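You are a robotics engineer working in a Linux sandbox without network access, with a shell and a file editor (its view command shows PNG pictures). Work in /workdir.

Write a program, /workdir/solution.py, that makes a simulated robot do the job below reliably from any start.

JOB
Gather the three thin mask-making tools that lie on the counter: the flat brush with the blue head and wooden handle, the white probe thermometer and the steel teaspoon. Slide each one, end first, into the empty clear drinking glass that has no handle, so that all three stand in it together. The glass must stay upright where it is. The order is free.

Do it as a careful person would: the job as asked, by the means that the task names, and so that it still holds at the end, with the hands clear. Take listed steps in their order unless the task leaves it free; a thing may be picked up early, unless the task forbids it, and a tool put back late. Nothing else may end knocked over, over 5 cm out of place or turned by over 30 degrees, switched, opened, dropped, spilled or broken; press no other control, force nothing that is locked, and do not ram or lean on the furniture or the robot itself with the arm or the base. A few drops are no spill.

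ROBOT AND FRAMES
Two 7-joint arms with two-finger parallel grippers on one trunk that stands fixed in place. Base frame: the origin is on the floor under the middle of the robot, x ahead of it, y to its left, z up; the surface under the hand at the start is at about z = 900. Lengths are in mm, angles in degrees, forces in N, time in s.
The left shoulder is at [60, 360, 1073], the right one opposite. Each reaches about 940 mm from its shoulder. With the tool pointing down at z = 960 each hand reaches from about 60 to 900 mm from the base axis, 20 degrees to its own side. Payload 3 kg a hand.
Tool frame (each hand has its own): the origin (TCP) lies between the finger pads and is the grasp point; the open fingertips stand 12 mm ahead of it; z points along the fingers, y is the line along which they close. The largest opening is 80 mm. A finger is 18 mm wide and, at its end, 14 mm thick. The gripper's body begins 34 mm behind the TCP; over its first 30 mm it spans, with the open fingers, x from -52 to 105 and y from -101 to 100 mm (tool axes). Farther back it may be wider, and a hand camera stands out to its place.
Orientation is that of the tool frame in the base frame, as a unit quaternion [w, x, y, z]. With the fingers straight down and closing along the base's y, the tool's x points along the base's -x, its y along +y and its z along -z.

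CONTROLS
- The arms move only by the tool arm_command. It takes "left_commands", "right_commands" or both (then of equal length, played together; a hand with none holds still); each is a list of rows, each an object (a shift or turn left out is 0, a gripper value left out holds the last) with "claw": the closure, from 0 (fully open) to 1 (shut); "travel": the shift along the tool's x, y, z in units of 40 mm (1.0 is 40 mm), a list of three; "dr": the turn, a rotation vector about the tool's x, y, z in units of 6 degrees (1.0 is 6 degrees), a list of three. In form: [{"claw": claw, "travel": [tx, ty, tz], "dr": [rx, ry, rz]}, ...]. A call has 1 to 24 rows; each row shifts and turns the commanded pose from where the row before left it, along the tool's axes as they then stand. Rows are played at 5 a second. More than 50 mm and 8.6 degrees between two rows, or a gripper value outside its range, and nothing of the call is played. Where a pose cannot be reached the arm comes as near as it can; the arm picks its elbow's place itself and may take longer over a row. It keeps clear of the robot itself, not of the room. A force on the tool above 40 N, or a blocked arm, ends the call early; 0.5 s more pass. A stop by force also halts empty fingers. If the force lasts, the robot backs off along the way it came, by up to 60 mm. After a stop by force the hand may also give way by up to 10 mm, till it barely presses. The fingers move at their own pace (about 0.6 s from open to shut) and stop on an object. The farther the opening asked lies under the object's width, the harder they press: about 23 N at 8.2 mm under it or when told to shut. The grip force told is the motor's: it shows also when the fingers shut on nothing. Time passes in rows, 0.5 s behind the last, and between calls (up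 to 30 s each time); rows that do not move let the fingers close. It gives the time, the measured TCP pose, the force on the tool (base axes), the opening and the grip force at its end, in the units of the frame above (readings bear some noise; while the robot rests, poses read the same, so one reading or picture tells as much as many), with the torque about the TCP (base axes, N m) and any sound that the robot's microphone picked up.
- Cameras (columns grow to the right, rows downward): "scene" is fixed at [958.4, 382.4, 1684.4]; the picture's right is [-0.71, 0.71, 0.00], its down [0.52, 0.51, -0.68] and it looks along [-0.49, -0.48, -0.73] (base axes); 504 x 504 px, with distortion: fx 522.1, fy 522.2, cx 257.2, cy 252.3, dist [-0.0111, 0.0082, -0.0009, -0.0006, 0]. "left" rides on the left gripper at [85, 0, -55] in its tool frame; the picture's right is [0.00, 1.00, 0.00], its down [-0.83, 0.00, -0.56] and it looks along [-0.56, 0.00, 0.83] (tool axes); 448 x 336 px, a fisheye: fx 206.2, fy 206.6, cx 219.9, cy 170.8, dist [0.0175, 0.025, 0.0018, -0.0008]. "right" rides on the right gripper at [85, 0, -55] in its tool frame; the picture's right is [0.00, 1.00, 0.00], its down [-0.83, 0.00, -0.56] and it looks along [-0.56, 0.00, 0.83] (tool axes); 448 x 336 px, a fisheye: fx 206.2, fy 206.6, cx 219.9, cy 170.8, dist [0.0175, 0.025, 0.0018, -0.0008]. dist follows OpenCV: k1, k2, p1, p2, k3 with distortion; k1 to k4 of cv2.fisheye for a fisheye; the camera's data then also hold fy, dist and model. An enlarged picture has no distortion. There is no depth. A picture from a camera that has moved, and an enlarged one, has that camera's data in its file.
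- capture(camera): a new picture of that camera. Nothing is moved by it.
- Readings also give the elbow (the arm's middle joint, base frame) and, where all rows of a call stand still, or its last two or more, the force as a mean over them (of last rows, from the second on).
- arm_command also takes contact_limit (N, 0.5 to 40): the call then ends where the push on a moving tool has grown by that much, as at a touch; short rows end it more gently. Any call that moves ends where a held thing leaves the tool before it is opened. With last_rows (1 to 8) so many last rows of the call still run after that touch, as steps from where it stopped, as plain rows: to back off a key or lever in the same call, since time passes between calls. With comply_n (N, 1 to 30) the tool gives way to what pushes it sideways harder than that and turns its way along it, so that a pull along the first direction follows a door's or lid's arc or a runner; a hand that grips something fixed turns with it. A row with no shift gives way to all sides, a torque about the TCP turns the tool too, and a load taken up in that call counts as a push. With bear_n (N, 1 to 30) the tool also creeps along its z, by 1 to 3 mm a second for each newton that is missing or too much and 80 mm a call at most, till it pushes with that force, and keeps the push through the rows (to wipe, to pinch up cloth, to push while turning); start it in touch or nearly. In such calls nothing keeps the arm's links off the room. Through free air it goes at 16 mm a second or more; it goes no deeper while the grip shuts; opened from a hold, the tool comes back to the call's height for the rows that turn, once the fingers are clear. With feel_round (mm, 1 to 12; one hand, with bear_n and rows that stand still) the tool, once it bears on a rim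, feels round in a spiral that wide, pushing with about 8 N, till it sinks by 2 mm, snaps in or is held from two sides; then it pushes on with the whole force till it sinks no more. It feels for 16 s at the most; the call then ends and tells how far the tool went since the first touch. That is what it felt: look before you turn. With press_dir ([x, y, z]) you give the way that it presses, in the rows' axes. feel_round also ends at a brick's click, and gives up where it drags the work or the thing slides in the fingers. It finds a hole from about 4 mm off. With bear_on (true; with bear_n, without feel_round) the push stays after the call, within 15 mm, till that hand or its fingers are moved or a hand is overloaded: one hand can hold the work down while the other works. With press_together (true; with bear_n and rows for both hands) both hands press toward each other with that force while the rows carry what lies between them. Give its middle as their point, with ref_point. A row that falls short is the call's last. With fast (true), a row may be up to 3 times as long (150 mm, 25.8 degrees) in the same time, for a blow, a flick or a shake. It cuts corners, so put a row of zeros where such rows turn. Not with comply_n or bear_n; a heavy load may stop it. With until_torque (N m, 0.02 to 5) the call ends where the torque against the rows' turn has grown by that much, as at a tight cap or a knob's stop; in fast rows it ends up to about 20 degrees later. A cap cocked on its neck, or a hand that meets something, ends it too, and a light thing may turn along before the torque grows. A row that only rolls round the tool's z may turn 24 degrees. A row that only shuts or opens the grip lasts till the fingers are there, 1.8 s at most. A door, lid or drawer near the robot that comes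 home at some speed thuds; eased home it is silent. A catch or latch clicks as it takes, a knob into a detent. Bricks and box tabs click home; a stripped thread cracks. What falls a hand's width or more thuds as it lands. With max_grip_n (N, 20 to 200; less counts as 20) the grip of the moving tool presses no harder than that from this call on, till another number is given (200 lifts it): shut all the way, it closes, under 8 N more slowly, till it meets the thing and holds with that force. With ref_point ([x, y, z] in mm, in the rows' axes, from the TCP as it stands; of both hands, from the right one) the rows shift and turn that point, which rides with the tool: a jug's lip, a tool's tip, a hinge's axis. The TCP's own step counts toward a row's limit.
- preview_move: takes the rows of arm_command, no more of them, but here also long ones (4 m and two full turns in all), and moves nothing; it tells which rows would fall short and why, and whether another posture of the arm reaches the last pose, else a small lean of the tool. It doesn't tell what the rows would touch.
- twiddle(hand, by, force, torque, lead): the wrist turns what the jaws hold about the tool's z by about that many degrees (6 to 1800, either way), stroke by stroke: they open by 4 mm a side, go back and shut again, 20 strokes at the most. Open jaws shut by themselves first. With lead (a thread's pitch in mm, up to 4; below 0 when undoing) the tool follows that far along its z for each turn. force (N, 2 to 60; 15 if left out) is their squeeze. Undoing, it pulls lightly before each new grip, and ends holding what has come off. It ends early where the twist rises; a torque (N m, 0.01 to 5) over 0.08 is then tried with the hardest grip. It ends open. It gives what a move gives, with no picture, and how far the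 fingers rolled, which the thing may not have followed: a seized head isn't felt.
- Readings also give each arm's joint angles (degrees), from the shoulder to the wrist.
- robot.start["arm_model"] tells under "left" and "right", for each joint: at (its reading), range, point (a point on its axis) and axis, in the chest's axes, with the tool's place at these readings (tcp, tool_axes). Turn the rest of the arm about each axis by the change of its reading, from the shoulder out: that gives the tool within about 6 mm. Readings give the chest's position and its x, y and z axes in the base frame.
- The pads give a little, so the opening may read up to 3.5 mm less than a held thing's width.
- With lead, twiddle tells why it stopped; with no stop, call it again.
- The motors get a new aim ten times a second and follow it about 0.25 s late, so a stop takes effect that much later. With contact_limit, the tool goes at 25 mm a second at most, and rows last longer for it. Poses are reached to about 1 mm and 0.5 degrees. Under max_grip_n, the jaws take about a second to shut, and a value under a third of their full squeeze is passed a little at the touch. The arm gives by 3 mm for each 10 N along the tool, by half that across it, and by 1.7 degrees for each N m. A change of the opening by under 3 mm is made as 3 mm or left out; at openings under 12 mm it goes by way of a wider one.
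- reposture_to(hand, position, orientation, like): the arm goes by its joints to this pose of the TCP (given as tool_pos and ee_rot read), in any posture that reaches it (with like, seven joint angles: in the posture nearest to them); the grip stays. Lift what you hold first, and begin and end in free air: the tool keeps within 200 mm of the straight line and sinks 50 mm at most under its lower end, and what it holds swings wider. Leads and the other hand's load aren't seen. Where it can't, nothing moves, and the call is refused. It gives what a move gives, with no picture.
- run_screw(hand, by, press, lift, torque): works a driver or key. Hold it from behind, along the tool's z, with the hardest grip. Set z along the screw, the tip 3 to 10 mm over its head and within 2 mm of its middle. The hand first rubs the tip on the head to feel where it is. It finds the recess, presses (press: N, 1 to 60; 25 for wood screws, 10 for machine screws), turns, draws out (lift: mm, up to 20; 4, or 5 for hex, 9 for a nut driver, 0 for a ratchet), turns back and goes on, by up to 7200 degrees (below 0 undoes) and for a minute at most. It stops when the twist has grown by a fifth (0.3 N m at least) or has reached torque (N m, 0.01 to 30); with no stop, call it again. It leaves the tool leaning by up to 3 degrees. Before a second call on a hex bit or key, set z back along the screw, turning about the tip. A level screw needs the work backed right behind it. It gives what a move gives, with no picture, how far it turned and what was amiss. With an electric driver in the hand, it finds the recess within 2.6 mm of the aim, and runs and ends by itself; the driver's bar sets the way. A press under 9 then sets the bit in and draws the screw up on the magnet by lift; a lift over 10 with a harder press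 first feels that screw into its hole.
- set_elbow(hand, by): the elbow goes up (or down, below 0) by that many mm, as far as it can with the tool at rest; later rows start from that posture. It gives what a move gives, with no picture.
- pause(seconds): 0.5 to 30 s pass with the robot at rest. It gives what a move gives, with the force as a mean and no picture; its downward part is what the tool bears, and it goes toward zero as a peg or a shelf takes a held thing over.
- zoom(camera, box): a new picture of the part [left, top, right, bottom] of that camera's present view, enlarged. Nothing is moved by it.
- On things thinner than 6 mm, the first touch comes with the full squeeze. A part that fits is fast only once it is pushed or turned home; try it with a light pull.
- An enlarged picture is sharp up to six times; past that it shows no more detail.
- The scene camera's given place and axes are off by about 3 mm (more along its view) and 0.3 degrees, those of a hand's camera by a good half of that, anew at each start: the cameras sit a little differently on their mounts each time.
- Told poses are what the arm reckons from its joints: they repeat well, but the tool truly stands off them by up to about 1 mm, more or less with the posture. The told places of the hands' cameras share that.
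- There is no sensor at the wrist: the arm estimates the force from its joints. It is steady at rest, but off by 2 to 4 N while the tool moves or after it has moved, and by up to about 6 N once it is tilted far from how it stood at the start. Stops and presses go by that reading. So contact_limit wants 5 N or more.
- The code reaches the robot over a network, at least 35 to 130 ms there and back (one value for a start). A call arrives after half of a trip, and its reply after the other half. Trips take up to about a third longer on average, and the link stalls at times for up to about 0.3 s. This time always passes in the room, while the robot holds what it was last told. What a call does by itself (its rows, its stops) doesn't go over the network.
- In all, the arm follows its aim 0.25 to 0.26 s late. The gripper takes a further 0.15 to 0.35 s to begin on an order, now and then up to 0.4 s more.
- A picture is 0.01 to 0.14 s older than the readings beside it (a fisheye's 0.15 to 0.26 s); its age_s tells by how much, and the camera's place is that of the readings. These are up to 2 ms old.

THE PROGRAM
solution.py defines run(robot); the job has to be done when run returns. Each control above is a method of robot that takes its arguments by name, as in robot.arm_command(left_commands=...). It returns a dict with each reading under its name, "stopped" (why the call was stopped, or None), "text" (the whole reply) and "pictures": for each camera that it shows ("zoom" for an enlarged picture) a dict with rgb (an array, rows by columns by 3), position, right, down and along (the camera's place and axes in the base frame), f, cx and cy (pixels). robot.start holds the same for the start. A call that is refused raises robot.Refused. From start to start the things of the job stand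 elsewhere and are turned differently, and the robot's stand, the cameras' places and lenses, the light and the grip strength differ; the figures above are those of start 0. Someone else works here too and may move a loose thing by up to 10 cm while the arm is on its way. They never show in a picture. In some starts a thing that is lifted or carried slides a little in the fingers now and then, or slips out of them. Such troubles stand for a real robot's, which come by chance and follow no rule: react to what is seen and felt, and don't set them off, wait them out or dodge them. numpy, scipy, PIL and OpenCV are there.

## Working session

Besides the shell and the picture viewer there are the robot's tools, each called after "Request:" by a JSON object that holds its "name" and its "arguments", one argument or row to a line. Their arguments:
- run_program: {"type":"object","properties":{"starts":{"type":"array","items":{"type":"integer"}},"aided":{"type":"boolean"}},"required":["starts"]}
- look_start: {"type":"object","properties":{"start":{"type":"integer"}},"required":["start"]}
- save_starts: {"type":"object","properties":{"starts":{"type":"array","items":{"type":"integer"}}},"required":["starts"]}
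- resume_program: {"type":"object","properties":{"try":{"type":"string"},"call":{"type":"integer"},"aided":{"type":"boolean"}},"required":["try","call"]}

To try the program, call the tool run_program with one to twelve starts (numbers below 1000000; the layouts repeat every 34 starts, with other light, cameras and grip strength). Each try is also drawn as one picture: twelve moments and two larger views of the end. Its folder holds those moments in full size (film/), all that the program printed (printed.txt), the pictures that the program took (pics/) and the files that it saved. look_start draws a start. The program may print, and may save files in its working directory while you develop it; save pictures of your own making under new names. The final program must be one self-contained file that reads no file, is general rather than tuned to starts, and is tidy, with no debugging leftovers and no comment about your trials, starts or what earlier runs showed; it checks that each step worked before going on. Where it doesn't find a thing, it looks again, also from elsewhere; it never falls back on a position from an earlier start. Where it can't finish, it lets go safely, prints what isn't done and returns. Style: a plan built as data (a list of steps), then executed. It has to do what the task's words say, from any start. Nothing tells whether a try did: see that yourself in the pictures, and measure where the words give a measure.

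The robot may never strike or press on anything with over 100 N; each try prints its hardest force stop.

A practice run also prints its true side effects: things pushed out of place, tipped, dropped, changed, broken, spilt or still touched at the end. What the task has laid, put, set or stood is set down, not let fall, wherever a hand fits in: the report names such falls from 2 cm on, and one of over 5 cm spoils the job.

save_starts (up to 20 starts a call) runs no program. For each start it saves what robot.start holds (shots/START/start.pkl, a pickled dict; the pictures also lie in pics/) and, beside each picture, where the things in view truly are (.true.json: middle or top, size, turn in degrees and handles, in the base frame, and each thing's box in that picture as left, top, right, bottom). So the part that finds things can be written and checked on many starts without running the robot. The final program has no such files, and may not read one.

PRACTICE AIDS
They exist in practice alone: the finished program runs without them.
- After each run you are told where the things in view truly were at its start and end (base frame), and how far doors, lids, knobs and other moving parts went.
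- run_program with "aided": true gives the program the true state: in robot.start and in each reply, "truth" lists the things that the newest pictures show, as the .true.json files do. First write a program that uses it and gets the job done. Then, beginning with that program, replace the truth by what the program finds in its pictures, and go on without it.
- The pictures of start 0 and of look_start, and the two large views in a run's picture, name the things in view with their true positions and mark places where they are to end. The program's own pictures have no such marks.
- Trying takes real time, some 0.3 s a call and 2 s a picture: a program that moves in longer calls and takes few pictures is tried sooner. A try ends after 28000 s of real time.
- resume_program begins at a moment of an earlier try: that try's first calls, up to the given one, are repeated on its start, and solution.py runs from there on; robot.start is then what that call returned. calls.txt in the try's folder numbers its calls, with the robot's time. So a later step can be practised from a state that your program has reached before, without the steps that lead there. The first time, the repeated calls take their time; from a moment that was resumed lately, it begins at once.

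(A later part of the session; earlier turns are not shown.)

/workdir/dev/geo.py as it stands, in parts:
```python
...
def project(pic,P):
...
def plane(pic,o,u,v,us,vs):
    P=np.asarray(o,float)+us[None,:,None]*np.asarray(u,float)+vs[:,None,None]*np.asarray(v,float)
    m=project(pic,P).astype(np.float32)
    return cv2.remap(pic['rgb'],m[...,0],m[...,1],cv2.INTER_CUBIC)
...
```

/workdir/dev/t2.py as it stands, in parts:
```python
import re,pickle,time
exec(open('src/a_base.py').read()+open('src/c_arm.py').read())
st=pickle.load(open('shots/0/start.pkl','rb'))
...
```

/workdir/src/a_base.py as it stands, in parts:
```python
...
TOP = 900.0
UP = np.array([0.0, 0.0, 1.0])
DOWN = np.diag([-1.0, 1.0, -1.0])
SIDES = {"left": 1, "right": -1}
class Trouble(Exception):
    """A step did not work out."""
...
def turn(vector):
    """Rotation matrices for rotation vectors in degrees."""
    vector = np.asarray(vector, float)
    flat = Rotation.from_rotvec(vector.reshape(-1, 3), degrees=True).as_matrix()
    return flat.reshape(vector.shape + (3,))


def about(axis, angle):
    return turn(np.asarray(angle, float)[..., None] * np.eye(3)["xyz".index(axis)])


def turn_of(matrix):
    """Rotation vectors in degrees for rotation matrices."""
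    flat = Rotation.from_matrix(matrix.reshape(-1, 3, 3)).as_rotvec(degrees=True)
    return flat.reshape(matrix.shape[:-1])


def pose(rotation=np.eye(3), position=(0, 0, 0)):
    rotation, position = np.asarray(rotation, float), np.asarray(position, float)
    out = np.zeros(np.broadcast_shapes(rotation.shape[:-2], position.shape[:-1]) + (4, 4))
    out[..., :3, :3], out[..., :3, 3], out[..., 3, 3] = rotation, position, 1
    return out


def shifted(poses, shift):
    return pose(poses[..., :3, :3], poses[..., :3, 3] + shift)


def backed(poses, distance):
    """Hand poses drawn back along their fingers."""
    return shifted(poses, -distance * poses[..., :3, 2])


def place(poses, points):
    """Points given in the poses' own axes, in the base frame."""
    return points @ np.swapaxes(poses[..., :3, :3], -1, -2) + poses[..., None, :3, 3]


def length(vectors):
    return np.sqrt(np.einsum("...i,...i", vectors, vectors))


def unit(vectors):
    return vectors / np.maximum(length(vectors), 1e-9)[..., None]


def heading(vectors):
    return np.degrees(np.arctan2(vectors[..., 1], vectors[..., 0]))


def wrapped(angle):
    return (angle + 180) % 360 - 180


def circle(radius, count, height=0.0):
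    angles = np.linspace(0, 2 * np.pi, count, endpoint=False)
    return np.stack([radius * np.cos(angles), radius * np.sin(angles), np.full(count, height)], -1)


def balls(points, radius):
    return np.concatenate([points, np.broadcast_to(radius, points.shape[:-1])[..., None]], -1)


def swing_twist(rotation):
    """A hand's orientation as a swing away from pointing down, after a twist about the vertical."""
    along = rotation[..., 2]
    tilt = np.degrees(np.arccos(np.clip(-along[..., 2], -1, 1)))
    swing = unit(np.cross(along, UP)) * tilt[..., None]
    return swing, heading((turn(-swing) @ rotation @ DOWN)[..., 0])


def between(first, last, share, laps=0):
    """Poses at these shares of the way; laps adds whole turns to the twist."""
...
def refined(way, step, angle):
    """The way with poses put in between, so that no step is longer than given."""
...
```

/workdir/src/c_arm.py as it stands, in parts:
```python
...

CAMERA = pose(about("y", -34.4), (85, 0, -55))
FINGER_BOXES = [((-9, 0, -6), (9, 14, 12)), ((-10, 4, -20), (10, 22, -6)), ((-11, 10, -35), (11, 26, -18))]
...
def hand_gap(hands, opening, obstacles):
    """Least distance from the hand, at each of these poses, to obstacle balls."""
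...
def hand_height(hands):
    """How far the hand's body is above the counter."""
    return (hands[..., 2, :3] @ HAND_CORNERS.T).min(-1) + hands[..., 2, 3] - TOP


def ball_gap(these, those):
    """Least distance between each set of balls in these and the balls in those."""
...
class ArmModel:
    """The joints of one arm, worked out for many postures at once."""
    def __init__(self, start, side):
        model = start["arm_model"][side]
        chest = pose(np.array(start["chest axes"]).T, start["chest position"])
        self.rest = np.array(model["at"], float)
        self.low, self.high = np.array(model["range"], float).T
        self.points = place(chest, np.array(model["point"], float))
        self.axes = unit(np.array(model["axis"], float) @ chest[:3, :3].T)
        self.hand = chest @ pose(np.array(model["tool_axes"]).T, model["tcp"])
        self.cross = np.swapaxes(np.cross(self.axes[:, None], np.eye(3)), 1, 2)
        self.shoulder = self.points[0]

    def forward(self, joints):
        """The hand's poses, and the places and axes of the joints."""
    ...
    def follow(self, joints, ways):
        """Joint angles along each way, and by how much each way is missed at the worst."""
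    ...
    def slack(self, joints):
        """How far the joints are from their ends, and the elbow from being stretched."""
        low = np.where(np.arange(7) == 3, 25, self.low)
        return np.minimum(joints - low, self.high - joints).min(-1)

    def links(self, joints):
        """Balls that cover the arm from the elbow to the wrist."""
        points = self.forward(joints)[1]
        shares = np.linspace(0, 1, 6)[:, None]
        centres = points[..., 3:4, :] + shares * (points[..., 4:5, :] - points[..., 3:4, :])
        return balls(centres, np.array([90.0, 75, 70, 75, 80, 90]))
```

```bash
cd /workdir; python3 - <<'E'
s=open('src/c_arm.py').read()
s=s.replace('''        self.low, self.high = np.array(model["range"], float).T
''','''        self.low, self.high = np.array(model["range"], float).T
        self.low[ELBOW] = STRETCHED
''').replace('''        """How far the joints are from their ends, and the elbow from being stretched."""
        low = np.where(np.arange(7) == 3, 25, self.low)
        return np.minimum(joints - low, self.high - joints).min(-1)
''','''        """How far the joints are from their ends."""
        return np.minimum(joints - self.low, self.high - joints).min(-1)

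    def reach(self, ways):
        """Like follow, but setting out for each way from an easy posture that faces it."""
        ends = ways[:, -1]
        facing = heading(ends[:, :3, 3] - 150 * ends[:, :3, 2] - self.shoulder)
        joints = np.tile([0.0, 10, 0, 100, 0, 70, (self.low[6] + self.high[6]) / 2], (len(ways), 1))
        joints[:, 0] = facing * np.sign(self.axes[0, 2])
        lead_in = between(self.forward(joints)[0], ways[:, 0], np.arange(1, 9) / 8)
        return self.follow(self.follow(joints, lead_in)[0][:, -1], ways)
''').replace('''CAMERA = pose(''','''ELBOW, STRETCHED = 3, 28.0
CAMERA = pose(''').replace("points[..., 3:4, :] + shares * (points[..., 4:5, :] - points[..., 3:4, :])","points[..., [ELBOW], :] * (1 - shares) + points[..., [ELBOW + 1], :] * shares")
open('src/c_arm.py','w').write(s)
E
cat > src/b_things.py <<'E'

# ---------------------------------------------------------------- the things

GLASS_FLOOR, GLASS_HEIGHT, GLASS_WALL = 11.0, 92.0, 2.6
GLASS_INSIDE = (32.0, 36.4)
RIM_RADIUS, RIM_HEIGHT = 37.7, 91.0


@dataclass
class Tool:
    """A tool in its own axes: x along it to the working end, z up from the counter it lies on."""
    name: str
    sections: list      # x, half width, bottom, top
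    holds: list         # x of a grip, the end (+1 or -1) that then goes into the glass, how much worse than the best
    shifts: list        # x of further grips, good for moving it on the counter
    rolls: tuple        # how far the hand may lean sideways when it grips

    def __post_init__(self):
        self.sections = np.array(self.sections, float)
        self.half = self.sections[-1, 0]
        rows = []
        for x in np.linspace(2 - self.half, self.half - 2, int(self.half / 2.5)):
            width, bottom, top = self.section(x)
            radius = max(1.7, min(width, (top - bottom) / 2, self.half - abs(x)))
            spread = max(0.0, width - radius)
            across = np.linspace(-spread, spread, 1 + int(np.ceil(spread / 4.5))) if spread > 1 else [0.0]
            rows += [(x, y, (bottom + top) / 2, radius) for y in across]
        self.balls = np.array(rows)

    def section(self, x):
        return [np.interp(x, self.sections[:, 0], column) for column in self.sections[:, 1:].T]

    def spine(self, x):
        _, bottom, top = self.section(x)
        return np.stack([x, np.zeros_like(x), (bottom + top) / 2], -1)

    def tip(self, end):
        return self.spine(np.array(end * self.half))

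    def width(self, x):
        """What the pads meet when they shut at x."""
        return 2 * self.section(x + np.linspace(-8, 8, 9))[0].max()

    def at(self, poses):
        return balls(place(poses, self.balls[:, :3]), self.balls[:, 3])


SPOON = Tool("teaspoon",
             [(-70, 2, 1.5, 3.5), (-66, 4.9, 1, 3.2), (-55, 4.7, 0, 2.3), (-40, 4.1, 2, 4.3), (-20, 3.2, 5.3, 7.6),
              (0, 2.4, 8.8, 11), (18, 1.8, 11.5, 14), (25, 3, 11, 13), (30, 7.5, 7, 12), (38, 12.5, 2, 12),
              (48, 14, 0, 11), (58, 12, 2, 11), (66, 7, 6, 10), (70, 2, 8, 10)],
             holds=[(-38, 1, 0), (-48, 1, 1), (48, -1, 8)], shifts=[-15, 5], rolls=(0,))
BRUSH = Tool("flat brush",
             [(-103, 2.5, 1, 9), (-100, 6.5, 0.5, 9.5), (-95, 8.5, 0.5, 9.5), (-10, 8.5, 0.5, 9.5), (20, 10.2, 0.5, 9.5),
              (45.5, 13, 0.5, 9.5), (46, 17.5, 0, 11), (61, 17.5, 0, 11), (62, 16.7, 1, 10), (103, 16.7, 1, 10)],
             holds=[(53, -1, 0), (-50, 1, 8), (-75, 1, 8)], shifts=[-20, 10], rolls=(0, -5, 5))
THERMOMETER = Tool("probe thermometer",
                   [(-98, 9, 2, 13), (-95, 12, 0, 15), (-26, 12, 0, 15), (-23.2, 9, 2, 13), (-23, 5.5, 2, 13),
                    (-11.2, 3.5, 4, 11), (-11, 1.75, 5.7, 9.3), (98, 1.75, 5.7, 9.3)],
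                   holds=[(-60, 1, 0), (-42, 1, 1), (-80, 1, 1), (30, -1, 12), (55, -1, 13)], shifts=[5],
                   rolls=(0, -6, 6, -11, 11))
TOOLS = {tool.name: tool for tool in (SPOON, BRUSH, THERMOMETER)}


def glass_inside(height):
    return np.interp(height, (GLASS_FLOOR, GLASS_HEIGHT), GLASS_INSIDE)


def wall_gap(tool_balls):
    """Least distance from the glass's wall; the balls are given from the middle of its foot."""
    radius, height = np.hypot(tool_balls[..., 0], tool_balls[..., 1]), tool_balls[..., 2]
    inward = glass_inside(height) - radius
    over_rim = np.hypot(np.maximum(np.abs(inward + GLASS_WALL / 2) - GLASS_WALL / 2, 0), height - GLASS_HEIGHT)
    return (np.where(height < GLASS_HEIGHT, inward, over_rim) - tool_balls[..., 3]).min(-1)


@dataclass
class World:
    """What the robot knows of the counter."""
    glass: np.ndarray = None                        # the middle of its foot
    lying: dict = field(default_factory=dict)       # tool's name: pose on the counter
    standing: dict = field(default_factory=dict)    # tool's name: pose in the glass
    clutter: np.ndarray = None                      # balls that cover everything else
    edge: np.ndarray = None                         # the counter's front edge: x = edge[0] + edge[1] * y

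    def inside_edge(self, points):
        return points[..., 0] - self.edge[0] - self.edge[1] * points[..., 1]

    def others(self, tool=None):
        """Balls that cover all but the glass and this tool."""
        poses = {**self.lying, **self.standing}
        return np.concatenate([self.clutter] + [TOOLS[name].at(at) for name, at in poses.items() if TOOLS[name] is not tool])

    def obstacles(self, tool=None):
        rim = balls(circle(RIM_RADIUS, 40, RIM_HEIGHT - 1), 2.0)
        wall = [balls(circle(glass_inside(height) - 5, 14, height), 9.0) for height in (12, 30, 48, 64, 79)]
        return np.concatenate([self.others(tool), np.concatenate([rim] + wall) + np.append(self.glass, 0)])

E
cat > src/e_plan.py <<'E'

# ---------------------------------------------------------------- planning grips and ways

HOVER = 70.0
FINGER_ROOM = 9.0
UNFIT = 1e6


def shortfall(value, least, ample, weight):
    """A cost that sets in under an ample value and rules out anything under the least."""
    return np.where(value < least, UNFIT, weight * np.clip((ample - value) / (ample - least), 0, 1) ** 2)


@dataclass
class Grip:
    side: str
    tool: Tool
    x: float            # where along the tool
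    end: int            # the end that goes into the glass
    hand: np.ndarray    # the hand's pose in the tool's axes
    cost: float

    @property
    def width(self):
        return self.tool.width(self.x)

    @property
    def opening(self):
        return self.width + 2 * FINGER_ROOM

    @property
    def load(self):
        """The tool's balls in the hand's axes."""
        return self.tool.at(np.linalg.inv(self.hand))


def grips_of(tool, side, holds):
    """The ways to pinch a lying tool: camera ahead or behind, fingers upright or slanted toward the leading end."""
    slants = [(1, slant) for slant in (-12, 0, 10, 20, 30)] + [(-1, slant) for slant in (-12, 0, 10, 20)]
    for (x, end, cost), (camera, slant), roll in product(holds, slants, tool.rolls):
        rotation = about("x", roll) @ about("y", -end * slant) @ about("z", 180 * (camera * end > 0)) @ DOWN
        tips = np.array(list(product((-9, 9), np.array([-1, 1]) * (tool.width(x) / 2 + FINGER_ROOM + 14), [12])))
        height = 0.5 - (tips @ rotation.T)[:, 2].min()
        across = rotation[1, 2] / rotation[2, 2] * (height - tool.spine(np.array(x))[2])
        yield Grip(side, tool, x, end, pose(rotation, (x, across, height)), cost + abs(slant) / 12 + abs(roll) / 2)


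def stands_of(tool, end):
    """Poses of a tool with this end on the glass's floor, leaning toward +x, and how much lean each lacks."""
    leans, feet = np.arange(0, 40, 2.0), np.arange(0, 30, 1.5)
    found = []
    for spin, aside in product(range(0, 360, 30), (-14, -7, 0, 7, 14)):
        rotation = about("y", leans) @ about("z", spin) @ about("y", 90 * end)
        poses = pose(rotation[:, None], np.stack([-feet, np.full_like(feet, aside), 0 * feet], -1) - (rotation @ tool.tip(end))[:, None])
        cover = tool.at(poses)
        lift = GLASS_FLOOR - (cover[..., 2] - cover[..., 3]).min(-1)
        poses[..., 2, 3] += lift
        cover[..., 2] += lift[..., None]
        fits = wall_gap(cover) >= 3
        most = np.nonzero(fits.any(1))[0][-1]
        found += [(poses[i, np.nonzero(fits[i])[0][-1]], leans[i]) for i in (most, most - 3, most - 7) if i >= 0 and fits[i].any()]
    leans = np.array([lean for _, lean in found])
    return np.array([at for at, _ in found]), leans.max() - leans


def slides_to(tool, end, stands):
    """Ways of a tool from over the glass's mouth down to these stands, from the middle of the glass's foot."""
    tip = place(stands, tool.tip(end)[None])[:, 0]
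    axis = -end * stands[:, :3, 0]
    lean = np.degrees(np.arccos(np.clip(axis[:, 2], -1, 1)))
    rotation = turn(unit(np.cross(axis, UP)) * np.minimum(lean, 7)[:, None]) @ stands[:, :3, :3]
    near = tip * [0.8, 0.8, 1] + 10 * UP
    over = tip - unit(axis * [1, 1, 0]) * np.einsum("ni,ni->n", tip, unit(axis * [1, 1, 0]))[:, None]
    over = (over + 12 * axis) * [0.8, 0.8, 0] + (GLASS_HEIGHT + 22) * UP
    tips = over[:, None] + np.linspace(0, 1, 8)[:, None] * (near - over)[:, None]
    down = pose(rotation[:, None], tips - (rotation @ tool.tip(end))[:, None])
    return np.concatenate([down, stands[:, None]], 1)


class Planner:
    """Chooses grips, stands and ways that keep clear of everything known and of the joints' ends."""

    def __init__(self, start, world):
        self.arms = {side: ArmModel(start, side) for side in SIDES}
        self.world = world
        self.stands = {}

    def arm_cost(self, side, followed, obstacles):
        joints, miss = followed
        arm = self.arms[side]
        links = arm.links(joints[:, ::2])
        gap = np.minimum(ball_gap(links, obstacles), (links[..., 2] - links[..., 3]).min(-1) - TOP).min(-1)
        return (shortfall(arm.slack(joints).min(1), 5, 30, 8) + shortfall(gap, 5, 40, 4) + UNFIT * (miss > 1))

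    def pick_costs(self, grips, lies):
        """What it costs to come down on a tool that lies so with each grip; all are of one hand."""
        obstacles = self.world.obstacles(grips[0].tool)
        hands = lies @ np.array([grip.hand for grip in grips])
        ways = np.stack([backed(hands, distance) for distance in (HOVER, HOVER / 2, 0)], 1)
        gaps = np.array([hand_gap(way, grip.opening, obstacles).min() for way, grip in zip(ways, grips)])
        return (shortfall(gaps, 6, 25, 10) + shortfall(hand_height(hands), 12, 20, 1)
                + self.arm_cost(grips[0].side, self.arms[grips[0].side].reach(ways), obstacles))

    def picks(self, tool, lies, holds):
        """The grips that can take a tool that lies so, the best first."""
        grips = []
        for side in SIDES:
            options = list(grips_of(tool, side, holds))
            for grip, cost in zip(options, self.pick_costs(options, lies)):
                grip.cost += cost
            grips += [grip for grip in options if grip.cost < UNFIT]
        return sorted(grips, key=lambda grip: grip.cost)

    def slides(self, tool, end):
        """Ways of a tool into the glass that pass what is in it and round it, with their costs."""
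        if (tool.name, end) not in self.stands:
            stands, lacking = stands_of(tool, end)
            ways = slides_to(tool, end, stands)
            costs = lacking / 3 + shortfall(wall_gap(tool.at(ways[:, :-1])).min(1), 4, 10, 3)
            self.stands[tool.name, end] = ways[costs < UNFIT], costs[costs < UNFIT]
        ways, costs = self.stands[tool.name, end]
        headings = np.arange(0, 360, 15.0)
        ways = (pose(about("z", headings), self.world.glass)[:, None, None] @ ways).reshape(-1, *ways.shape[1:])
        costs = np.tile(costs, len(headings))
        final = tool.at(ways[:, -1])
        costs = costs + shortfall(ball_gap(final, self.world.clutter), 8, 30, 6)
        costs = costs + self.hindrance(tool, place(ways[:, -1], tool.tip(-end)[None])[:, 0])
        if self.world.standing:
            inmates = np.concatenate([TOOLS[name].at(at) for name, at in self.world.standing.items()])
            gap = ball_gap(final, inmates)
            for step in range(ways.shape[1] - 1):
                hopeful = gap > -1
                gap[hopeful] = np.minimum(gap[hopeful], ball_gap(tool.at(ways[hopeful, step]), inmates))
            costs = costs + shortfall(gap, -1, 12, 25)
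        return ways[costs < UNFIT], costs[costs < UNFIT]

    def hindrance(self, tool, tops):
        """How much a standing tool's top would be in the way of fetching the others."""
        cost = np.zeros(len(tops))
        outward = tops - self.world.glass
        stature = np.clip((outward[:, 2] - 110) / 50, 0, 1)
        for name, lies in self.world.lying.items():
            if name != tool.name:
                cost += shortfall(length((tops - lies[:3, 3])[:, :2]), 0, 200, 12)
                shoulder = min((arm.shoulder for arm in self.arms.values()), key=lambda point: length(point - lies[:3, 3]))
                cost += 4 * np.maximum(0, np.cos(np.radians(heading(outward) - heading(shoulder - self.world.glass))))
        return cost * stature

    def insertions(self, grip, slides, limit=120):
        """The hand's ways for these slides with this grip, with their costs, the best first."""
        ways, costs = slides
        hands = ways[:, -1] @ grip.hand
        arm, obstacles = self.arms[grip.side], self.world.obstacles(grip.tool)
        tilt = np.degrees(np.arccos(np.clip(-hands[:, 2, 2], -1, 1)))
        wrist = hands[:, :3, 3] - 217 * hands[:, :3, 2] - arm.shoulder
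        costs = (costs + shortfall(-tilt, -95, -45, 8) + shortfall(-length(wrist), -800, -680, 6)
                 + shortfall(hand_height(hands), 15, 40, 4))
        order = np.argsort(costs)[:12 * limit]
        order = order[costs[order] < UNFIT]
        costs = costs[order] + shortfall(hand_gap(hands[order], grip.opening, obstacles), 6, 25, 10)
        best = np.argsort(costs)[:limit]
        best = best[costs[best] < UNFIT]
        if len(best) == 0:
            return []
        ways, costs = ways[order[best]] @ grip.hand, costs[best]
        away = np.stack([backed(ways[:, -1], distance) for distance in (20, 45)], 1)
        gap = np.minimum(hand_gap(ways[:, :-1:2], grip.width, obstacles).min(1), hand_gap(away, grip.opening, obstacles).min(1))
        costs = costs + shortfall(gap, 6, 20, 4)
        costs = costs + self.arm_cost(grip.side, arm.reach(np.concatenate([ways[:, ::4], away[:, 1:]], 1)), obstacles)
        return [(costs[i], ways[i]) for i in np.argsort(costs) if costs[i] < UNFIT]

    def best_grip(self, tool, lies, budget=40):
        """The grip that takes a tool best from where it lies into the glass, with the whole cost."""
        slides, best, best_cost = {}, None, UNFIT
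        for grip in self.picks(tool, lies, tool.holds)[:budget]:
            if grip.cost >= best_cost:
                break
            if grip.end not in slides:
                slides[grip.end] = self.slides(tool, grip.end)
            for cost, _ in self.insertions(grip, slides[grip.end])[:1]:
                if grip.cost + cost < best_cost:
                    best, best_cost = grip, grip.cost + cost
        return best, best_cost

    def transit(self, side, joints, first, last, opening, obstacles, load=None):
        """The best way through free air between two poses of a hand, or None."""
        arm = self.arms[side]
        inward = unit((arm.shoulder - (first[:3, 3] + last[:3, 3]) / 2) * [1, 1, 0])
        spin = np.sign(arm.axes[6] @ arm.hand[:3, 2]) * wrapped(swing_twist(last[:3, :3])[1] - swing_twist(first[:3, :3])[1])
        laps = (0,) if abs(spin) < 20 and arm.slack(joints) > 45 else (0, -1, 1)
        ways, costs = [], []
        for rise, pull, lap in product((0, 50, 110, 180), (0, -70, 90, 200), laps):
            level = max(first[2, 3], last[2, 3]) + rise
            begin = shifted(first, UP * min(level - first[2, 3], 1.5 * rise))
            end = shifted(last, UP * min(level - last[2, 3], rise))
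            shares = np.arange(1, 25) / 24
            across = shifted(between(begin, end, shares, lap), np.sin(np.pi * shares)[:, None] * pull * inward)
            short = np.arange(1, 5) / 4
            ways.append(np.concatenate([between(first, begin, short), across, between(end, last, short)]))
            costs.append(rise / 40 + abs(pull) / 60 + 3 * abs(lap))
        ways, costs = np.array(ways), np.array(costs)
        ends = np.array([first, last])

        def clear(gaps, gaps_at_ends, ample):
            """Clearance is asked for as soon as the hand is away from the ends of its way."""
            away = length(ways[:, :, None, :3, 3] - ends[:, :3, 3]).clip(0, 90) / 90
            wanted = (np.minimum(gaps_at_ends, ample) * (1 - away) + ample * away).min(-1)
            return shortfall((gaps - wanted).min(1) + 0 * ample, -0.65 * ample, 0, 10) + UNFIT * (gaps.min(1) < min(3, gaps_at_ends.min() - 1))

        costs += clear(hand_gap(ways, opening, obstacles), hand_gap(ends, opening, obstacles), 40)
        costs += clear(hand_height(ways), hand_height(ends), 60)
        if load is not None:
            carried, at_ends = (balls(place(hands, load[:, :3]), load[:, 3]) for hands in (ways, ends))
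            costs += clear(ball_gap(carried, obstacles), ball_gap(at_ends, obstacles), 30)
            costs += clear(carried[..., 2].min(-1) - TOP, at_ends[..., 2].min(-1) - TOP, 40)
            costs += np.clip(80 - self.world.inside_edge(carried[..., :3].mean(-2)), 0, None).mean(1) / 5
        costs += self.arm_cost(side, arm.follow(joints, ways), obstacles)
        return ways[costs.argmin()] if costs.min() < UNFIT else None

E
cat > dev/truthlib.py <<'E'
import json,pickle,time
def truth_of(s):
    T={}
    for c in ['scene','left','right']:
        for t in json.load(open(f'/workdir/shots/{s}/pics/000_{c}.true.json'))['things']: T.setdefault(t['name'],t)
    return T
# room offset (dx,dy) of each layout, relative to start 0
def true_clutter(dx,dy):
    jug=np.array([981+dx,-172+dy,0.]); out=[]
    for z in (950,990,1030,1070): out.append([*jug[:2],z,60])
    out+=list(balls(circle(62,24,1118)+jug,6.))
    h=np.array([np.cos(np.radians(165)),np.sin(np.radians(165)),0])
    for r,z in [(70,1100),(85,1100),(100,1095),(100,1075),(100,1055),(100,1035),(95,1015),(80,1000)]: out.append([*(jug+h*r)[:2],z,12])
    lid=np.array([855+dx,250+dy,0.])
    out+=list(balls(circle(55,16,910)+lid,14.)); out.append([*lid[:2],925,24])
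    for y in np.arange(-900,-270,30): out.append([960+dx+0.1*(-394-y)*0,y+dy,960,40])
    return np.array(out)
E
cat > dev/t3.py <<'E'
import sys
exec(''.join(open(f).read() for f in ['src/a_base.py','src/b_things.py','src/c_arm.py','src/e_plan.py','dev/truthlib.py']))
for s in range(34):
    st=pickle.load(open(f'shots/{s}/start.pkl','rb')); T=truth_of(s)
    # find the lid from the scene/hand pictures to learn the room offset
    sys.path.insert(0,'dev'); from geo import plane
    best=None
    for dx in (-100,-50,0,50,100):
      for dy in (-100,-50,0,50,100):
        u=np.arange(-40,40,4.); v=sum(plane(st['pictures'][c],[855+dx,250+dy,915],[1,0,0],[0,1,0],u,u).mean() for c in ('left','right'))
        if best is None or v<best[0]: best=(v,dx,dy)
    print(f'{s}:{best[1:]}',end=', ')
E
python3 dev/t3.py
```

```text
0:(0, 0), 1:(0, 50), 2:(0, -50), 3:(-50, 0), 4:(0, 50), 5:(50, 0), 6:(0, 0), 7:(0, 50), 8:(0, 0), 9:(0, -50), 10:(50, 0), 11:(0, -50), 12:(0, 0), 13:(-50, 50), 14:(0, 0), 15:(50, 0), 16:(50, 50), 17:(0, -50), 18:(0, 50), 19:(0, -50), 20:(0, 0), 21:(0, 50), 22:(0, 50), 23:(0, 0), 24:(0, 0), 25:(0, 50), 26:(50, 50), 27:(50, 0), 28:(50, -50), 29:(0, 0), 30:(50, -50), 31:(50, -50), 32:(0, -50), 33:(0, 50), 
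```

```bash
cd /workdir; cat >> dev/truthlib.py <<'E'
OFFS={0:(0, 0), 1:(0, 50), 2:(0, -50), 3:(-50, 0), 4:(0, 50), 5:(50, 0), 6:(0, 0), 7:(0, 50), 8:(0, 0), 9:(0, -50), 10:(50, 0), 11:(0, -50), 12:(0, 0), 13:(-50, 50), 14:(0, 0), 15:(50, 0), 16:(50, 50), 17:(0, -50), 18:(0, 50), 19:(0, -50), 20:(0, 0), 21:(0, 50), 22:(0, 50), 23:(0, 0), 24:(0, 0), 25:(0, 50), 26:(50, 50), 27:(50, 0), 28:(50, -50), 29:(0, 0), 30:(50, -50), 31:(50, -50), 32:(0, -50), 33:(0, 50)}
def true_world(s):
    T=truth_of(s); w=World()
    w.glass=np.array([*T['tumbler']['centre'][:2],TOP]); w.clutter=true_clutter(*OFFS[s%34]); w.edge=np.array([535.+OFFS[s%34][0],0])
    for n in TOOLS: w.lying[n]=pose(about('z',T[n]['yaw']),[*T[n]['centre'][:2],TOP])
    return w
def describe(g):
    z=g.hand[:3,2]; return f"{g.side[0]} x={g.x} end={g.end} cam={np.sign(g.hand[0,0]*g.end):.0f} slant={np.degrees(np.arcsin(z[0]*g.end)):.0f} roll={np.degrees(np.arcsin(z[1])):.0f} c={g.cost:.1f}"
E
cat > dev/t3.py <<'E'
import sys
exec(''.join(open(f).read() for f in ['src/a_base.py','src/b_things.py','src/c_arm.py','src/e_plan.py','dev/truthlib.py']))
cache={}
for s in map(int,sys.argv[1:]):
    st=pickle.load(open(f'shots/{s}/start.pkl','rb')); w=true_world(s); P=Planner(st,w); P.stands=cache
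    for tool in TOOLS.values():
        t=time.time()
        g,c=P.best_grip(tool,w.lying[tool.name])
        if g is None: print(s,tool.name,'NONE',len(P.picks(tool,w.lying[tool.name],tool.holds))); continue
        c2,way=P.insertions(g,P.slides(tool,g.end))[0]
        fin=way[-1]@np.linalg.inv(g.hand); ax=-g.end*fin[:3,0]
        h=w.lying[tool.name]@g.hand; q=P.arms[g.side].reach(h[None,None])[0][0,-1]
        tr=P.transit(g.side,q,shifted(h,40*UP),way[0],g.width,w.obstacles(tool),g.load)
        print(s,tool.name[:5],describe(g),f'| ins {c2:.1f} lean {np.degrees(np.arccos(ax[2])):.0f}@{heading(ax):.0f} hand {np.degrees(np.arccos(-way[-1,2,2])):.0f}@{heading(way[-1,:3,2]):.0f}','NOTRANSIT' if tr is None else f'z{tr[:,2,3].max():.0f}',f'{time.time()-t:.0f}s',flush=True)
        w.standing[tool.name]=fin; del w.lying[tool.name]
E
export OMP_NUM_THREADS=1 OPENBLAS_NUM_THREADS=1; (python3 dev/t3.py $(seq 0 16) > dev/o1.txt 2>&1 &  python3 dev/t3.py $(seq 17 33) > dev/o2.txt 2>&1; wait); cat dev/o1.txt dev/o2.txt
```

```text
0 teasp r x=-48 end=1 cam=-1 slant=10 roll=0 c=1.8 | ins 7.5 lean 18@-0 hand 62@-0 z1181 11s
0 flat  l x=53 end=-1 cam=1 slant=30 roll=0 c=2.5 | ins 17.6 lean 26@-180 hand 63@-76 z1212 8s
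0 probe r x=-60 end=1 cam=1 slant=20 roll=0 c=1.9 | ins 9.4 lean 32@-165 hand 73@94 z1207 4s
1 teasp l x=-48 end=1 cam=-1 slant=10 roll=0 c=2.0 | ins 7.5 lean 18@-0 hand 62@-0 z1181 3s
Traceback (most recent call last):
  File "/workdir/dev/t3.py", line 8, in <module>
    g,c=P.best_grip(tool,w.lying[tool.name])
        ~~~~~~~~~~~^^^^^^^^^^^^^^^^^^^^^^^^^
  File "<string>", line 513, in best_grip
  File "<string>", line 451, in slides
  File "<string>", line 394, in stands_of
IndexError: index -1 is out of bounds for axis 0 with size 0
17 teasp r x=48 end=-1 cam=1 slant=-0 roll=0 c=8.0 | ins 4.0 lean 32@90 hand 63@56 z1175 5s
17 flat  l x=53 end=-1 cam=-1 slant=10 roll=0 c=0.8 | ins 2.1 lean 28@-45 hand 56@-9 z1212 13s
17 probe r x=-60 end=1 cam=1 slant=20 roll=0 c=1.7 | ins 3.8 lean 32@165 hand 57@90 z1209 8s
18 teasp l x=-48 end=1 cam=1 slant=0 roll=0 c=1.2 | ins 8.3 lean 30@-15 hand 64@-49 z1174 3s
18 flat  r x=53 end=-1 cam=1 slant=10 roll=-5 c=4.7 | ins 2.7 lean 28@120 hand 58@78 z1213 6s
18 probe r x=-60 end=1 cam=1 slant=30 roll=0 c=2.5 | ins 4.6 lean 32@-135 hand 65@118 z1207 6s
19 teasp l x=-48 end=1 cam=-1 slant=10 roll=0 c=1.8 | ins 7.5 lean 18@-0 hand 62@-0 z1181 2s
Traceback (most recent call last):
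  File "/workdir/dev/t3.py", line 8, in <module>
    g,c=P.best_grip(tool,w.lying[tool.name])
        ~~~~~~~~~~~^^^^^^^^^^^^^^^^^^^^^^^^^
  File "<string>", line 513, in best_grip
  File "<string>", line 451, in slides
  File "<string>", line 394, in stands_of
IndexError: index -1 is out of bounds for axis 0 with size 0
```

```bash
cd /workdir; python3 - <<'E'
s=open('src/e_plan.py').read()
s=s.replace('''        most = np.nonzero(fits.any(1))[0][-1]
''','''        most = np.nonzero(fits.any(1))[0].max(initial=-1)
''')
open('src/e_plan.py','w').write(s)
E
export OMP_NUM_THREADS=1 OPENBLAS_NUM_THREADS=1; (python3 dev/t3.py $(seq 1 16) > dev/o1.txt 2>&1 &  python3 dev/t3.py $(seq 19 33) > dev/o2.txt 2>&1; wait); cat dev/o1.txt dev/o2.txt | sed 's/teasp/S/; s/flat /B/; s/probe/T/; s/slant/sl/; s/ roll=-\?0//; s/lean //; s/hand /h/'
```

```text
1 S l x=-48 end=1 cam=-1 sl=10 c=2.0 | ins 7.5 18@-0 h62@-0 z1181 4s
1 B l x=53 end=-1 cam=1 sl=10 c=0.8 | ins 20.6 26@-180 h81@-86 z1212 5s
1 T r x=-60 end=1 cam=1 sl=30 c=2.5 | ins 10.4 32@-165 h79@65 z1156 3s
2 S l x=-48 end=1 cam=-1 sl=10 c=1.9 | ins 7.6 26@45 h54@45 z1177 2s
2 B r x=53 end=-1 cam=-1 sl=20 c=1.9 | ins 16.5 20@-105 h61@-37 z1217 5s
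2 T r x=-60 end=1 cam=1 sl=30 c=2.8 | ins 14.9 32@-105 h79@125 z1206 3s
3 S l x=48 end=-1 cam=1 sl=-0 c=8.0 | ins 4.0 32@-45 h63@-79 z1175 2s
3 B r x=53 end=-1 cam=-1 sl=10 c=0.8 | ins 1.1 30@120 h55@83 z1211 6s
3 T r x=-60 end=1 cam=1 sl=30 c=2.5 | ins 9.1 18@-150 h70@83 z1168 5s
4 S l x=-48 end=1 cam=1 sl=0 c=1.0 | ins 8.4 30@-15 h64@-49 z1174 6s
4 B r x=53 end=-1 cam=-1 sl=10 c=0.8 | ins 2.9 28@120 h56@84 z1212 7s
4 T r x=-60 end=1 cam=1 sl=10 c=0.8 | ins 9.5 20@165 h71@100 z1219 4s
5 S l x=48 end=-1 cam=1 sl=-12 c=11.7 | ins 14.1 26@-30 h79@-60 z1179 0s
5 B r x=-50 end=1 cam=-1 sl=20 c=9.7 | ins 4.2 22@90 h60@21 z1213 7s
5 T r x=-60 end=1 cam=1 sl=0 c=1.2 | ins 16.1 18@180 h90@90 z1169 4s
6 S l x=-48 end=1 cam=1 sl=10 c=1.8 | ins 7.5 26@-0 h54@-0 z1177 2s
6 B r x=53 end=-1 cam=1 sl=20 c=1.7 | ins 16.1 20@150 h61@82 z1217 4s
6 T r x=-80 end=1 cam=1 sl=30 c=3.5 | ins 18.9 18@-165 h62@95 z1189 2s
7 S l x=-48 end=1 cam=-1 sl=10 c=1.8 | ins 7.5 26@45 h54@45 z1177 3s
7 B l x=53 end=-1 cam=-1 sl=20 c=1.7 | ins 16.1 14@-90 h58@-56 z1220 6s
7 T thermometer NONE 168
8 S l x=-48 end=1 cam=-1 sl=10 c=1.8 | ins 7.6 26@45 h54@45 z1177 4s
8 B r x=53 end=-1 cam=-1 sl=-12 roll=-5 c=7.9 | ins 22.5 20@-105 h90@-52 NOTRANSIT 4s
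8 T r x=-60 end=1 cam=1 sl=30 c=2.5 | ins 16.2 32@-105 h79@125 z1206 4s
9 S l x=-48 end=1 cam=-1 sl=10 c=1.8 | ins 7.5 18@-0 h62@-0 z1131 4s
9 B r x=53 end=-1 cam=1 sl=30 c=2.5 | ins 17.3 26@180 h63@76 z1212 7s
9 T r x=-60 end=1 cam=1 sl=30 c=2.5 | ins 8.0 32@-165 h65@88 z1207 6s
10 S l x=-48 end=1 cam=1 sl=10 c=1.8 | ins 8.3 18@-15 h62@-15 z1181 4s
10 B r x=53 end=-1 cam=1 sl=30 c=2.5 | ins 17.2 26@165 h63@61 z1212 7s
10 T r x=-42 end=1 cam=-1 sl=0 roll=6 c=4.0 | ins 15.1 32@165 h93@70 z1141 4s
11 S l x=-48 end=1 cam=-1 sl=10 c=1.8 | ins 7.5 18@45 h62@45 z1181 5s
11 B r x=53 end=-1 cam=1 sl=30 c=2.5 | ins 17.9 26@-135 h63@121 z1212 4s
11 T r x=-42 end=1 cam=-1 sl=0 c=2.9 | ins 13.3 32@-150 h90@-60 z1191 4s
12 S l x=-48 end=1 cam=-1 sl=10 c=1.8 | ins 7.5 18@45 h62@45 z1181 1s
12 B r x=53 end=-1 cam=1 sl=30 c=2.5 | ins 20.3 26@-150 h63@106 z1212 4s
12 T l x=-60 end=1 cam=-1 sl=20 c=1.7 | ins 10.2 32@-165 h73@-64 z1207 5s
13 S l x=-48 end=1 cam=1 sl=0 c=1.1 | ins 8.7 30@-45 h64@-79 z1174 10s
13 B r x=53 end=-1 cam=1 sl=10 c=0.8 | ins 1.7 30@105 h55@68 z1211 9s
13 T r x=-60 end=1 cam=1 sl=30 c=2.5 | ins 9.3 18@180 h52@109 z1220 10s
14 S l x=-48 end=1 cam=1 sl=10 c=1.8 | ins 8.1 18@-45 h62@-45 z1181 4s
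14 B r x=53 end=-1 cam=-1 sl=10 c=1.3 | ins 18.0 26@120 h68@53 z1213 8s
14 T r x=-60 end=1 cam=1 sl=20 c=1.7 | ins 7.4 32@150 h57@75 z1209 7s
15 S l x=-48 end=1 cam=1 sl=10 c=2.0 | ins 7.8 18@-45 h62@-45 z1181 6s
15 B r x=53 end=-1 cam=-1 sl=-0 roll=5 c=7.8 | ins 19.6 26@120 h75@62 z1214 6s
15 T r x=-60 end=1 cam=-1 sl=20 c=1.7 | ins 7.6 32@150 h57@75 z1159 5s
16 S l x=-48 end=1 cam=-1 sl=10 c=1.8 | ins 7.5 18@-0 h62@-0 z1181 4s
16 B r x=53 end=-1 cam=1 sl=20 c=2.1 | ins 18.4 26@180 h72@81 z1212 8s
16 T r x=-60 end=1 cam=1 sl=30 c=2.5 | ins 8.0 32@-165 h65@88 z1207 6s
19 S l x=-48 end=1 cam=-1 sl=10 c=1.8 | ins 7.5 18@-0 h62@-0 z1181 3s
19 B r x=53 end=-1 cam=1 sl=20 c=1.7 | ins 18.6 26@180 h72@81 z1212 5s
19 T r x=-60 end=1 cam=1 sl=30 c=2.5 | ins 8.0 32@-165 h65@88 z1207 4s
20 S l x=-48 end=1 cam=-1 sl=10 c=1.8 | ins 7.5 26@45 h54@45 z1177 3s
20 B r x=53 end=-1 cam=-1 sl=20 c=1.7 | ins 16.5 20@-105 h61@-37 z1277 4s
20 T r x=-80 end=1 cam=1 sl=30 c=3.5 | ins 20.4 32@-105 h88@101 z1222 2s
21 S l x=-48 end=1 cam=-1 sl=10 c=1.8 | ins 7.5 18@-0 h62@-0 z1181 1s
21 B r x=53 end=-1 cam=1 sl=20 c=1.7 | ins 18.6 26@180 h72@81 z1212 5s
21 T r x=-60 end=1 cam=1 sl=30 c=2.5 | ins 8.2 32@-165 h65@88 z1157 3s
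22 S l x=-48 end=1 cam=1 sl=0 c=1.0 | ins 8.4 30@-15 h64@-49 z1174 3s
22 B r x=53 end=-1 cam=-1 sl=10 c=0.8 | ins 3.1 28@120 h56@84 z1212 6s
22 T r x=-80 end=1 cam=-1 sl=20 c=2.7 | ins 5.8 32@-120 h73@-19 z1225 5s
23 S l x=-48 end=1 cam=-1 sl=10 c=1.8 | ins 7.5 26@45 h54@45 z1177 3s
23 B r x=-50 end=1 cam=1 sl=30 c=10.5 | ins 30.0 20@-150 h62@109 z1213 2s
23 T r x=-60 end=1 cam=1 sl=10 roll=-6 c=4.2 | ins 10.3 26@-150 h78@121 z1214 3s
24 S l x=-48 end=1 cam=-1 sl=10 c=1.8 | ins 7.5 18@-0 h62@-0 z1181 4s
24 B l x=53 end=-1 cam=1 sl=30 c=2.5 | ins 17.3 26@-180 h63@-76 z1212 4s
24 T r x=-60 end=1 cam=1 sl=30 c=2.5 | ins 8.9 32@-165 h65@88 z1157 3s
25 S l x=-48 end=1 cam=1 sl=10 c=1.8 | ins 7.5 26@-0 h54@-0 z1177 4s
25 B r x=53 end=-1 cam=1 sl=20 c=1.7 | ins 15.9 20@150 h61@82 z1217 4s
25 T r x=-80 end=1 cam=1 sl=30 c=3.5 | ins 17.6 18@-165 h62@95 z1189 2s
26 S l x=-48 end=1 cam=-1 sl=10 c=1.8 | ins 7.6 18@-0 h62@-0 z1181 2s
26 B r x=-75 end=1 cam=-1 sl=20 c=9.7 | ins 31.4 20@165 h71@68 z1237 3s
26 T r x=-60 end=1 cam=-1 sl=0 c=0.0 | ins 14.7 32@180 h90@90 z1157 3s
27 S l x=-48 end=1 cam=-1 sl=10 c=1.8 | ins 7.5 18@-0 h62@-0 z1181 5s
27 B l x=53 end=-1 cam=1 sl=30 c=2.9 | ins 17.4 26@-180 h63@-76 z1212 7s
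27 T r x=-60 end=1 cam=1 sl=10 c=0.8 | ins 12.2 32@-165 h82@100 z1207 4s
28 S l x=-48 end=1 cam=-1 sl=10 c=1.8 | ins 8.7 26@15 h54@15 z1177 6s
28 B r x=-75 end=1 cam=1 sl=20 c=9.7 | ins 13.8 22@180 h60@111 z1237 5s
28 T r x=-80 end=1 cam=1 sl=30 roll=-5 c=7.7 | ins 22.2 18@-120 h75@92 NOTRANSIT 3s
29 S l x=-48 end=1 cam=-1 sl=10 c=1.8 | ins 7.8 26@45 h54@45 z1177 6s
29 B r x=53 end=-1 cam=-1 sl=20 c=1.7 | ins 16.4 20@-105 h61@-37 z1217 7s
29 T r x=-60 end=1 cam=1 sl=30 c=2.5 | ins 15.8 32@-105 h79@125 z1156 4s
30 S r x=-48 end=1 cam=-1 sl=10 c=1.8 | ins 7.5 18@-0 h62@-0 z1181 4s
30 B r x=53 end=-1 cam=1 sl=10 c=0.8 | ins 22.5 26@165 h81@71 z1212 4s
30 T r x=-80 end=1 cam=1 sl=30 c=3.5 | ins 19.9 26@-135 h83@71 z1230 2s
31 S l x=-48 end=1 cam=1 sl=0 c=1.2 | ins 8.8 30@30 h64@-4 z1174 3s
31 B l x=53 end=-1 cam=1 sl=20 roll=-5 c=6.5 | ins 5.2 26@-105 h57@-38 z1214 12s
31 T r x=-80 end=1 cam=1 sl=10 c=1.8 | ins 11.1 32@135 h66@66 z1227 8s
32 S l x=-48 end=1 cam=-1 sl=10 c=1.8 | ins 7.5 18@-15 h62@-15 z1181 6s
32 B r x=53 end=-1 cam=1 sl=30 c=2.5 | ins 17.0 26@165 h63@61 z1212 10s
32 T r x=-60 end=1 cam=1 sl=20 c=1.7 | ins 9.3 32@180 h73@79 z1207 6s
33 S l x=-48 end=1 cam=-1 sl=10 c=1.8 | ins 7.6 26@75 h54@75 z1177 6s
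33 B r x=-75 end=1 cam=-1 sl=-12 c=9.0 | ins 24.8 18@75 h93@17 z1240 3s
33 T r x=-60 end=1 cam=-1 sl=20 c=1.7 | ins 15.6 28@-60 h58@13 z1163 9s
```

```bash
cd /workdir; cat > src/f_body.py <<'E'

# ---------------------------------------------------------------- the robot's controls

class Body:
    """The robot's controls, in poses."""

    def __init__(self, robot):
        self.robot = robot
        self.reading = dict(robot.start)

    def call(self, control, **arguments):
        try:
            reply = getattr(self.robot, control)(**arguments)
        except self.robot.Refused as refusal:
            raise Trouble(f"{control} was refused: {refusal}") from refusal
        self.reading.update(reply)
        return reply

    def hand(self, side):
        w, x, y, z = self.reading[f"{side}_ee_rot"]
        return pose(Rotation.from_quat([x, y, z, w]).as_matrix(), self.reading[f"{side}_tool_pos"])

    def joints(self, side):
        return np.array(self.reading[f"{side}_joint angles"], float)

    def opening(self, side):
        return self.reading[f"{side}_gripper_width"]

    def move(self, side, way, step=35.0, angle=7.0, **options):
        """Take the hand through these poses at an even pace; tells why it stopped early, if it did."""
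        way = refined(np.concatenate([self.hand(side)[None], np.reshape(way, (-1, 4, 4))]), step / 8, angle / 8)
        steps = np.linalg.inv(way[:-1]) @ way[1:]
        progress = np.cumsum(np.maximum(length(steps[:, :3, 3]) / step, length(turn_of(steps[:, :3, :3])) / angle))
        count = int(np.ceil(progress[-1] + 0.01))
        marks = np.searchsorted(progress, np.arange(1, count) / count * progress[-1]) + 1
        way = way[[0, *marks, -1]]
        for first in range(0, count, 24):
            part = np.concatenate([self.hand(side)[None], way[first + 1:first + 25]])
            rows = [{"travel": (row[:3, 3] / 40).tolist(), "dr": (turn_of(row[:3, :3]) / 6).tolist()}
                    for row in np.linalg.inv(part[:-1]) @ part[1:]]
            stopped = self.call("arm_command", **{f"{side}_commands": rows}, **options)["stopped"]
            if stopped:
                return stopped
            off = np.linalg.inv(self.hand(side)) @ part[-1]
            if length(off[:3, 3]) > 8 or length(turn_of(off[:3, :3])) > 4:
                return "the arm fell short"
        return None

    def open_to(self, side, width):
        self.call("arm_command", **{f"{side}_commands": [{"claw": float(np.clip(1 - width / 80, 0, 1))}]})

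E
cat > dev/g_try.py <<'E'
def show(body,tag,names=None):
    r=body.call('capture',camera='scene')
    for t in r['truth']:
        if names is None or t['name'] in names: print('   ',tag,{k:v for k,v in t.items() if k not in('box',)})
def run(robot):
    body=Body(robot); st=robot.start
    T={t['name']:t for t in st['truth']}
    s=[k for k,v in GL.items() if v==T['tumbler']['centre'][:2]][0]
    w=World(); w.glass=np.array([*T['tumbler']['centre'][:2],TOP]); w.clutter=true_clutter(*OFFS[s]); w.edge=np.array([535.+OFFS[s][0],0])
    for n in TOOLS: w.lying[n]=pose(about('z',T[n]['yaw']),[*T[n]['centre'][:2],TOP])
    P=Planner(st,w)
    def travel(side,goal,opening,load=None,tool=None,**k):
        way=P.transit(side,body.joints(side),body.hand(side),goal,opening,w.obstacles(tool),load)
        r=body.move(side,way,**k); print('  travel',side,r,body.joints(side),body.reading['time_s']); return r
    def park(side):
        p=np.array([380,520*SIDES[side],1300.]); a=w.glass+80*UP-p
        cam=pose(about('z',heading(a))@about('y',-np.degrees(np.arccos(-unit(a)[2])))@DOWN,p)
        travel(side,cam@np.linalg.inv(CAMERA),80)
    def pics(tag,side):
        other='left' if side=='right' else 'right'
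        for cam in ('scene',other):
            pic=body.call('capture',camera=cam)['pictures'][cam]
            c=project(pic,w.glass+100*UP); h=pic['f']*150/length(w.glass+100*UP-pic['position'])
            z=body.call('zoom',camera=cam,box=[int(max(0,c[0]-h)),int(max(0,c[1]-h)),int(min(pic['rgb'].shape[1],c[0]+h)),int(min(pic['rgb'].shape[0],c[1]+h))])['pictures']['zoom']
            cv2.imwrite(f'{tag}_{cam[0]}.png',z['rgb'][:,:,::-1])
    for side in SIDES: park(side)
    for k,tool in enumerate(TOOLS.values()):
        g,c=P.best_grip(tool,w.lying[tool.name]); side=g.side
        print(tool.name,describe(g),c)
        h=w.lying[tool.name]@g.hand
        body.open_to(side,g.opening)
        travel(side,backed(h,HOVER),g.opening,tool=tool)
        show(body,'hover',[tool.name])
        body.move(side,backed(h,5),step=20)
        r=body.move(side,shifted(h,-4*UP),step=2,contact_limit=6)
        print('  touch',r,(body.hand(side)-h)[:3,3].round(1),body.reading[side+'_wrist_force'])
        body.move(side,h)
        print('  at',(body.hand(side)-h)[:3,3].round(1),body.reading[side+'_wrist_force'])
        body.open_to(side,0); print('  width',body.opening(side),g.width,body.reading[side+'_gripper_force'])
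        print('  lift',body.move(side,shifted(h,40*UP),step=15),body.opening(side))
        show(body,'lifted',[tool.name]); print('   expect',(body.hand(side)@np.linalg.inv(g.hand))[:3,3].round(0))
        del w.lying[tool.name]
        c2,way=P.insertions(g,P.slides(tool,g.end))[0]
        travel(side,way[0],g.width,g.load,tool,step=25,angle=6)
        def exp():
            f=body.hand(side)@np.linalg.inv(g.hand); ax=-g.end*f[:3,0]
            print('   expect',place(f,np.array([[0,0,6.]])).round(0),'lean',np.degrees(np.arccos(ax[2])).round(0),heading(ax).round(0),'w',body.opening(side))
        show(body,'over',[tool.name]); exp()
        pics(f'{k}a',side)
        r=body.move(side,way[1:],step=6,angle=2,contact_limit=6); print('  slide',r,(body.hand(side)-way[-1])[:3,3].round(1),body.reading[side+'_wrist_force'])
        r=body.move(side,shifted(body.hand(side),-8*UP),step=2,contact_limit=5); print('  down',r,(body.hand(side)-way[-1])[:3,3].round(1),body.reading[side+'_wrist_force'])
        show(body,'in',[tool.name,'tumbler']); exp()
        pics(f'{k}b',side)
        w.standing[tool.name]=way[-1]@np.linalg.inv(g.hand)
        body.open_to(side,g.opening)
        body.move(side,backed(body.hand(side),45),step=10)
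        show(body,'released',list(w.standing)+['tumbler'])
        park(side)
        pics(f'{k}c',side)
E
python3 - <<'E'
import json
GL={}
for s in range(34):
    for t in json.load(open(f'/workdir/shots/{s}/pics/000_scene.true.json'))['things']:
        if t['name']=='tumbler': GL[s]=t['centre'][:2]
open('/workdir/dev/truthlib.py','a').write(f'GL={GL}\n')
E
cat src/a_base.py src/b_things.py src/c_arm.py src/e_plan.py src/f_body.py dev/geo.py dev/truthlib.py dev/g_try.py > solution.py
```

```text
(no output)
```

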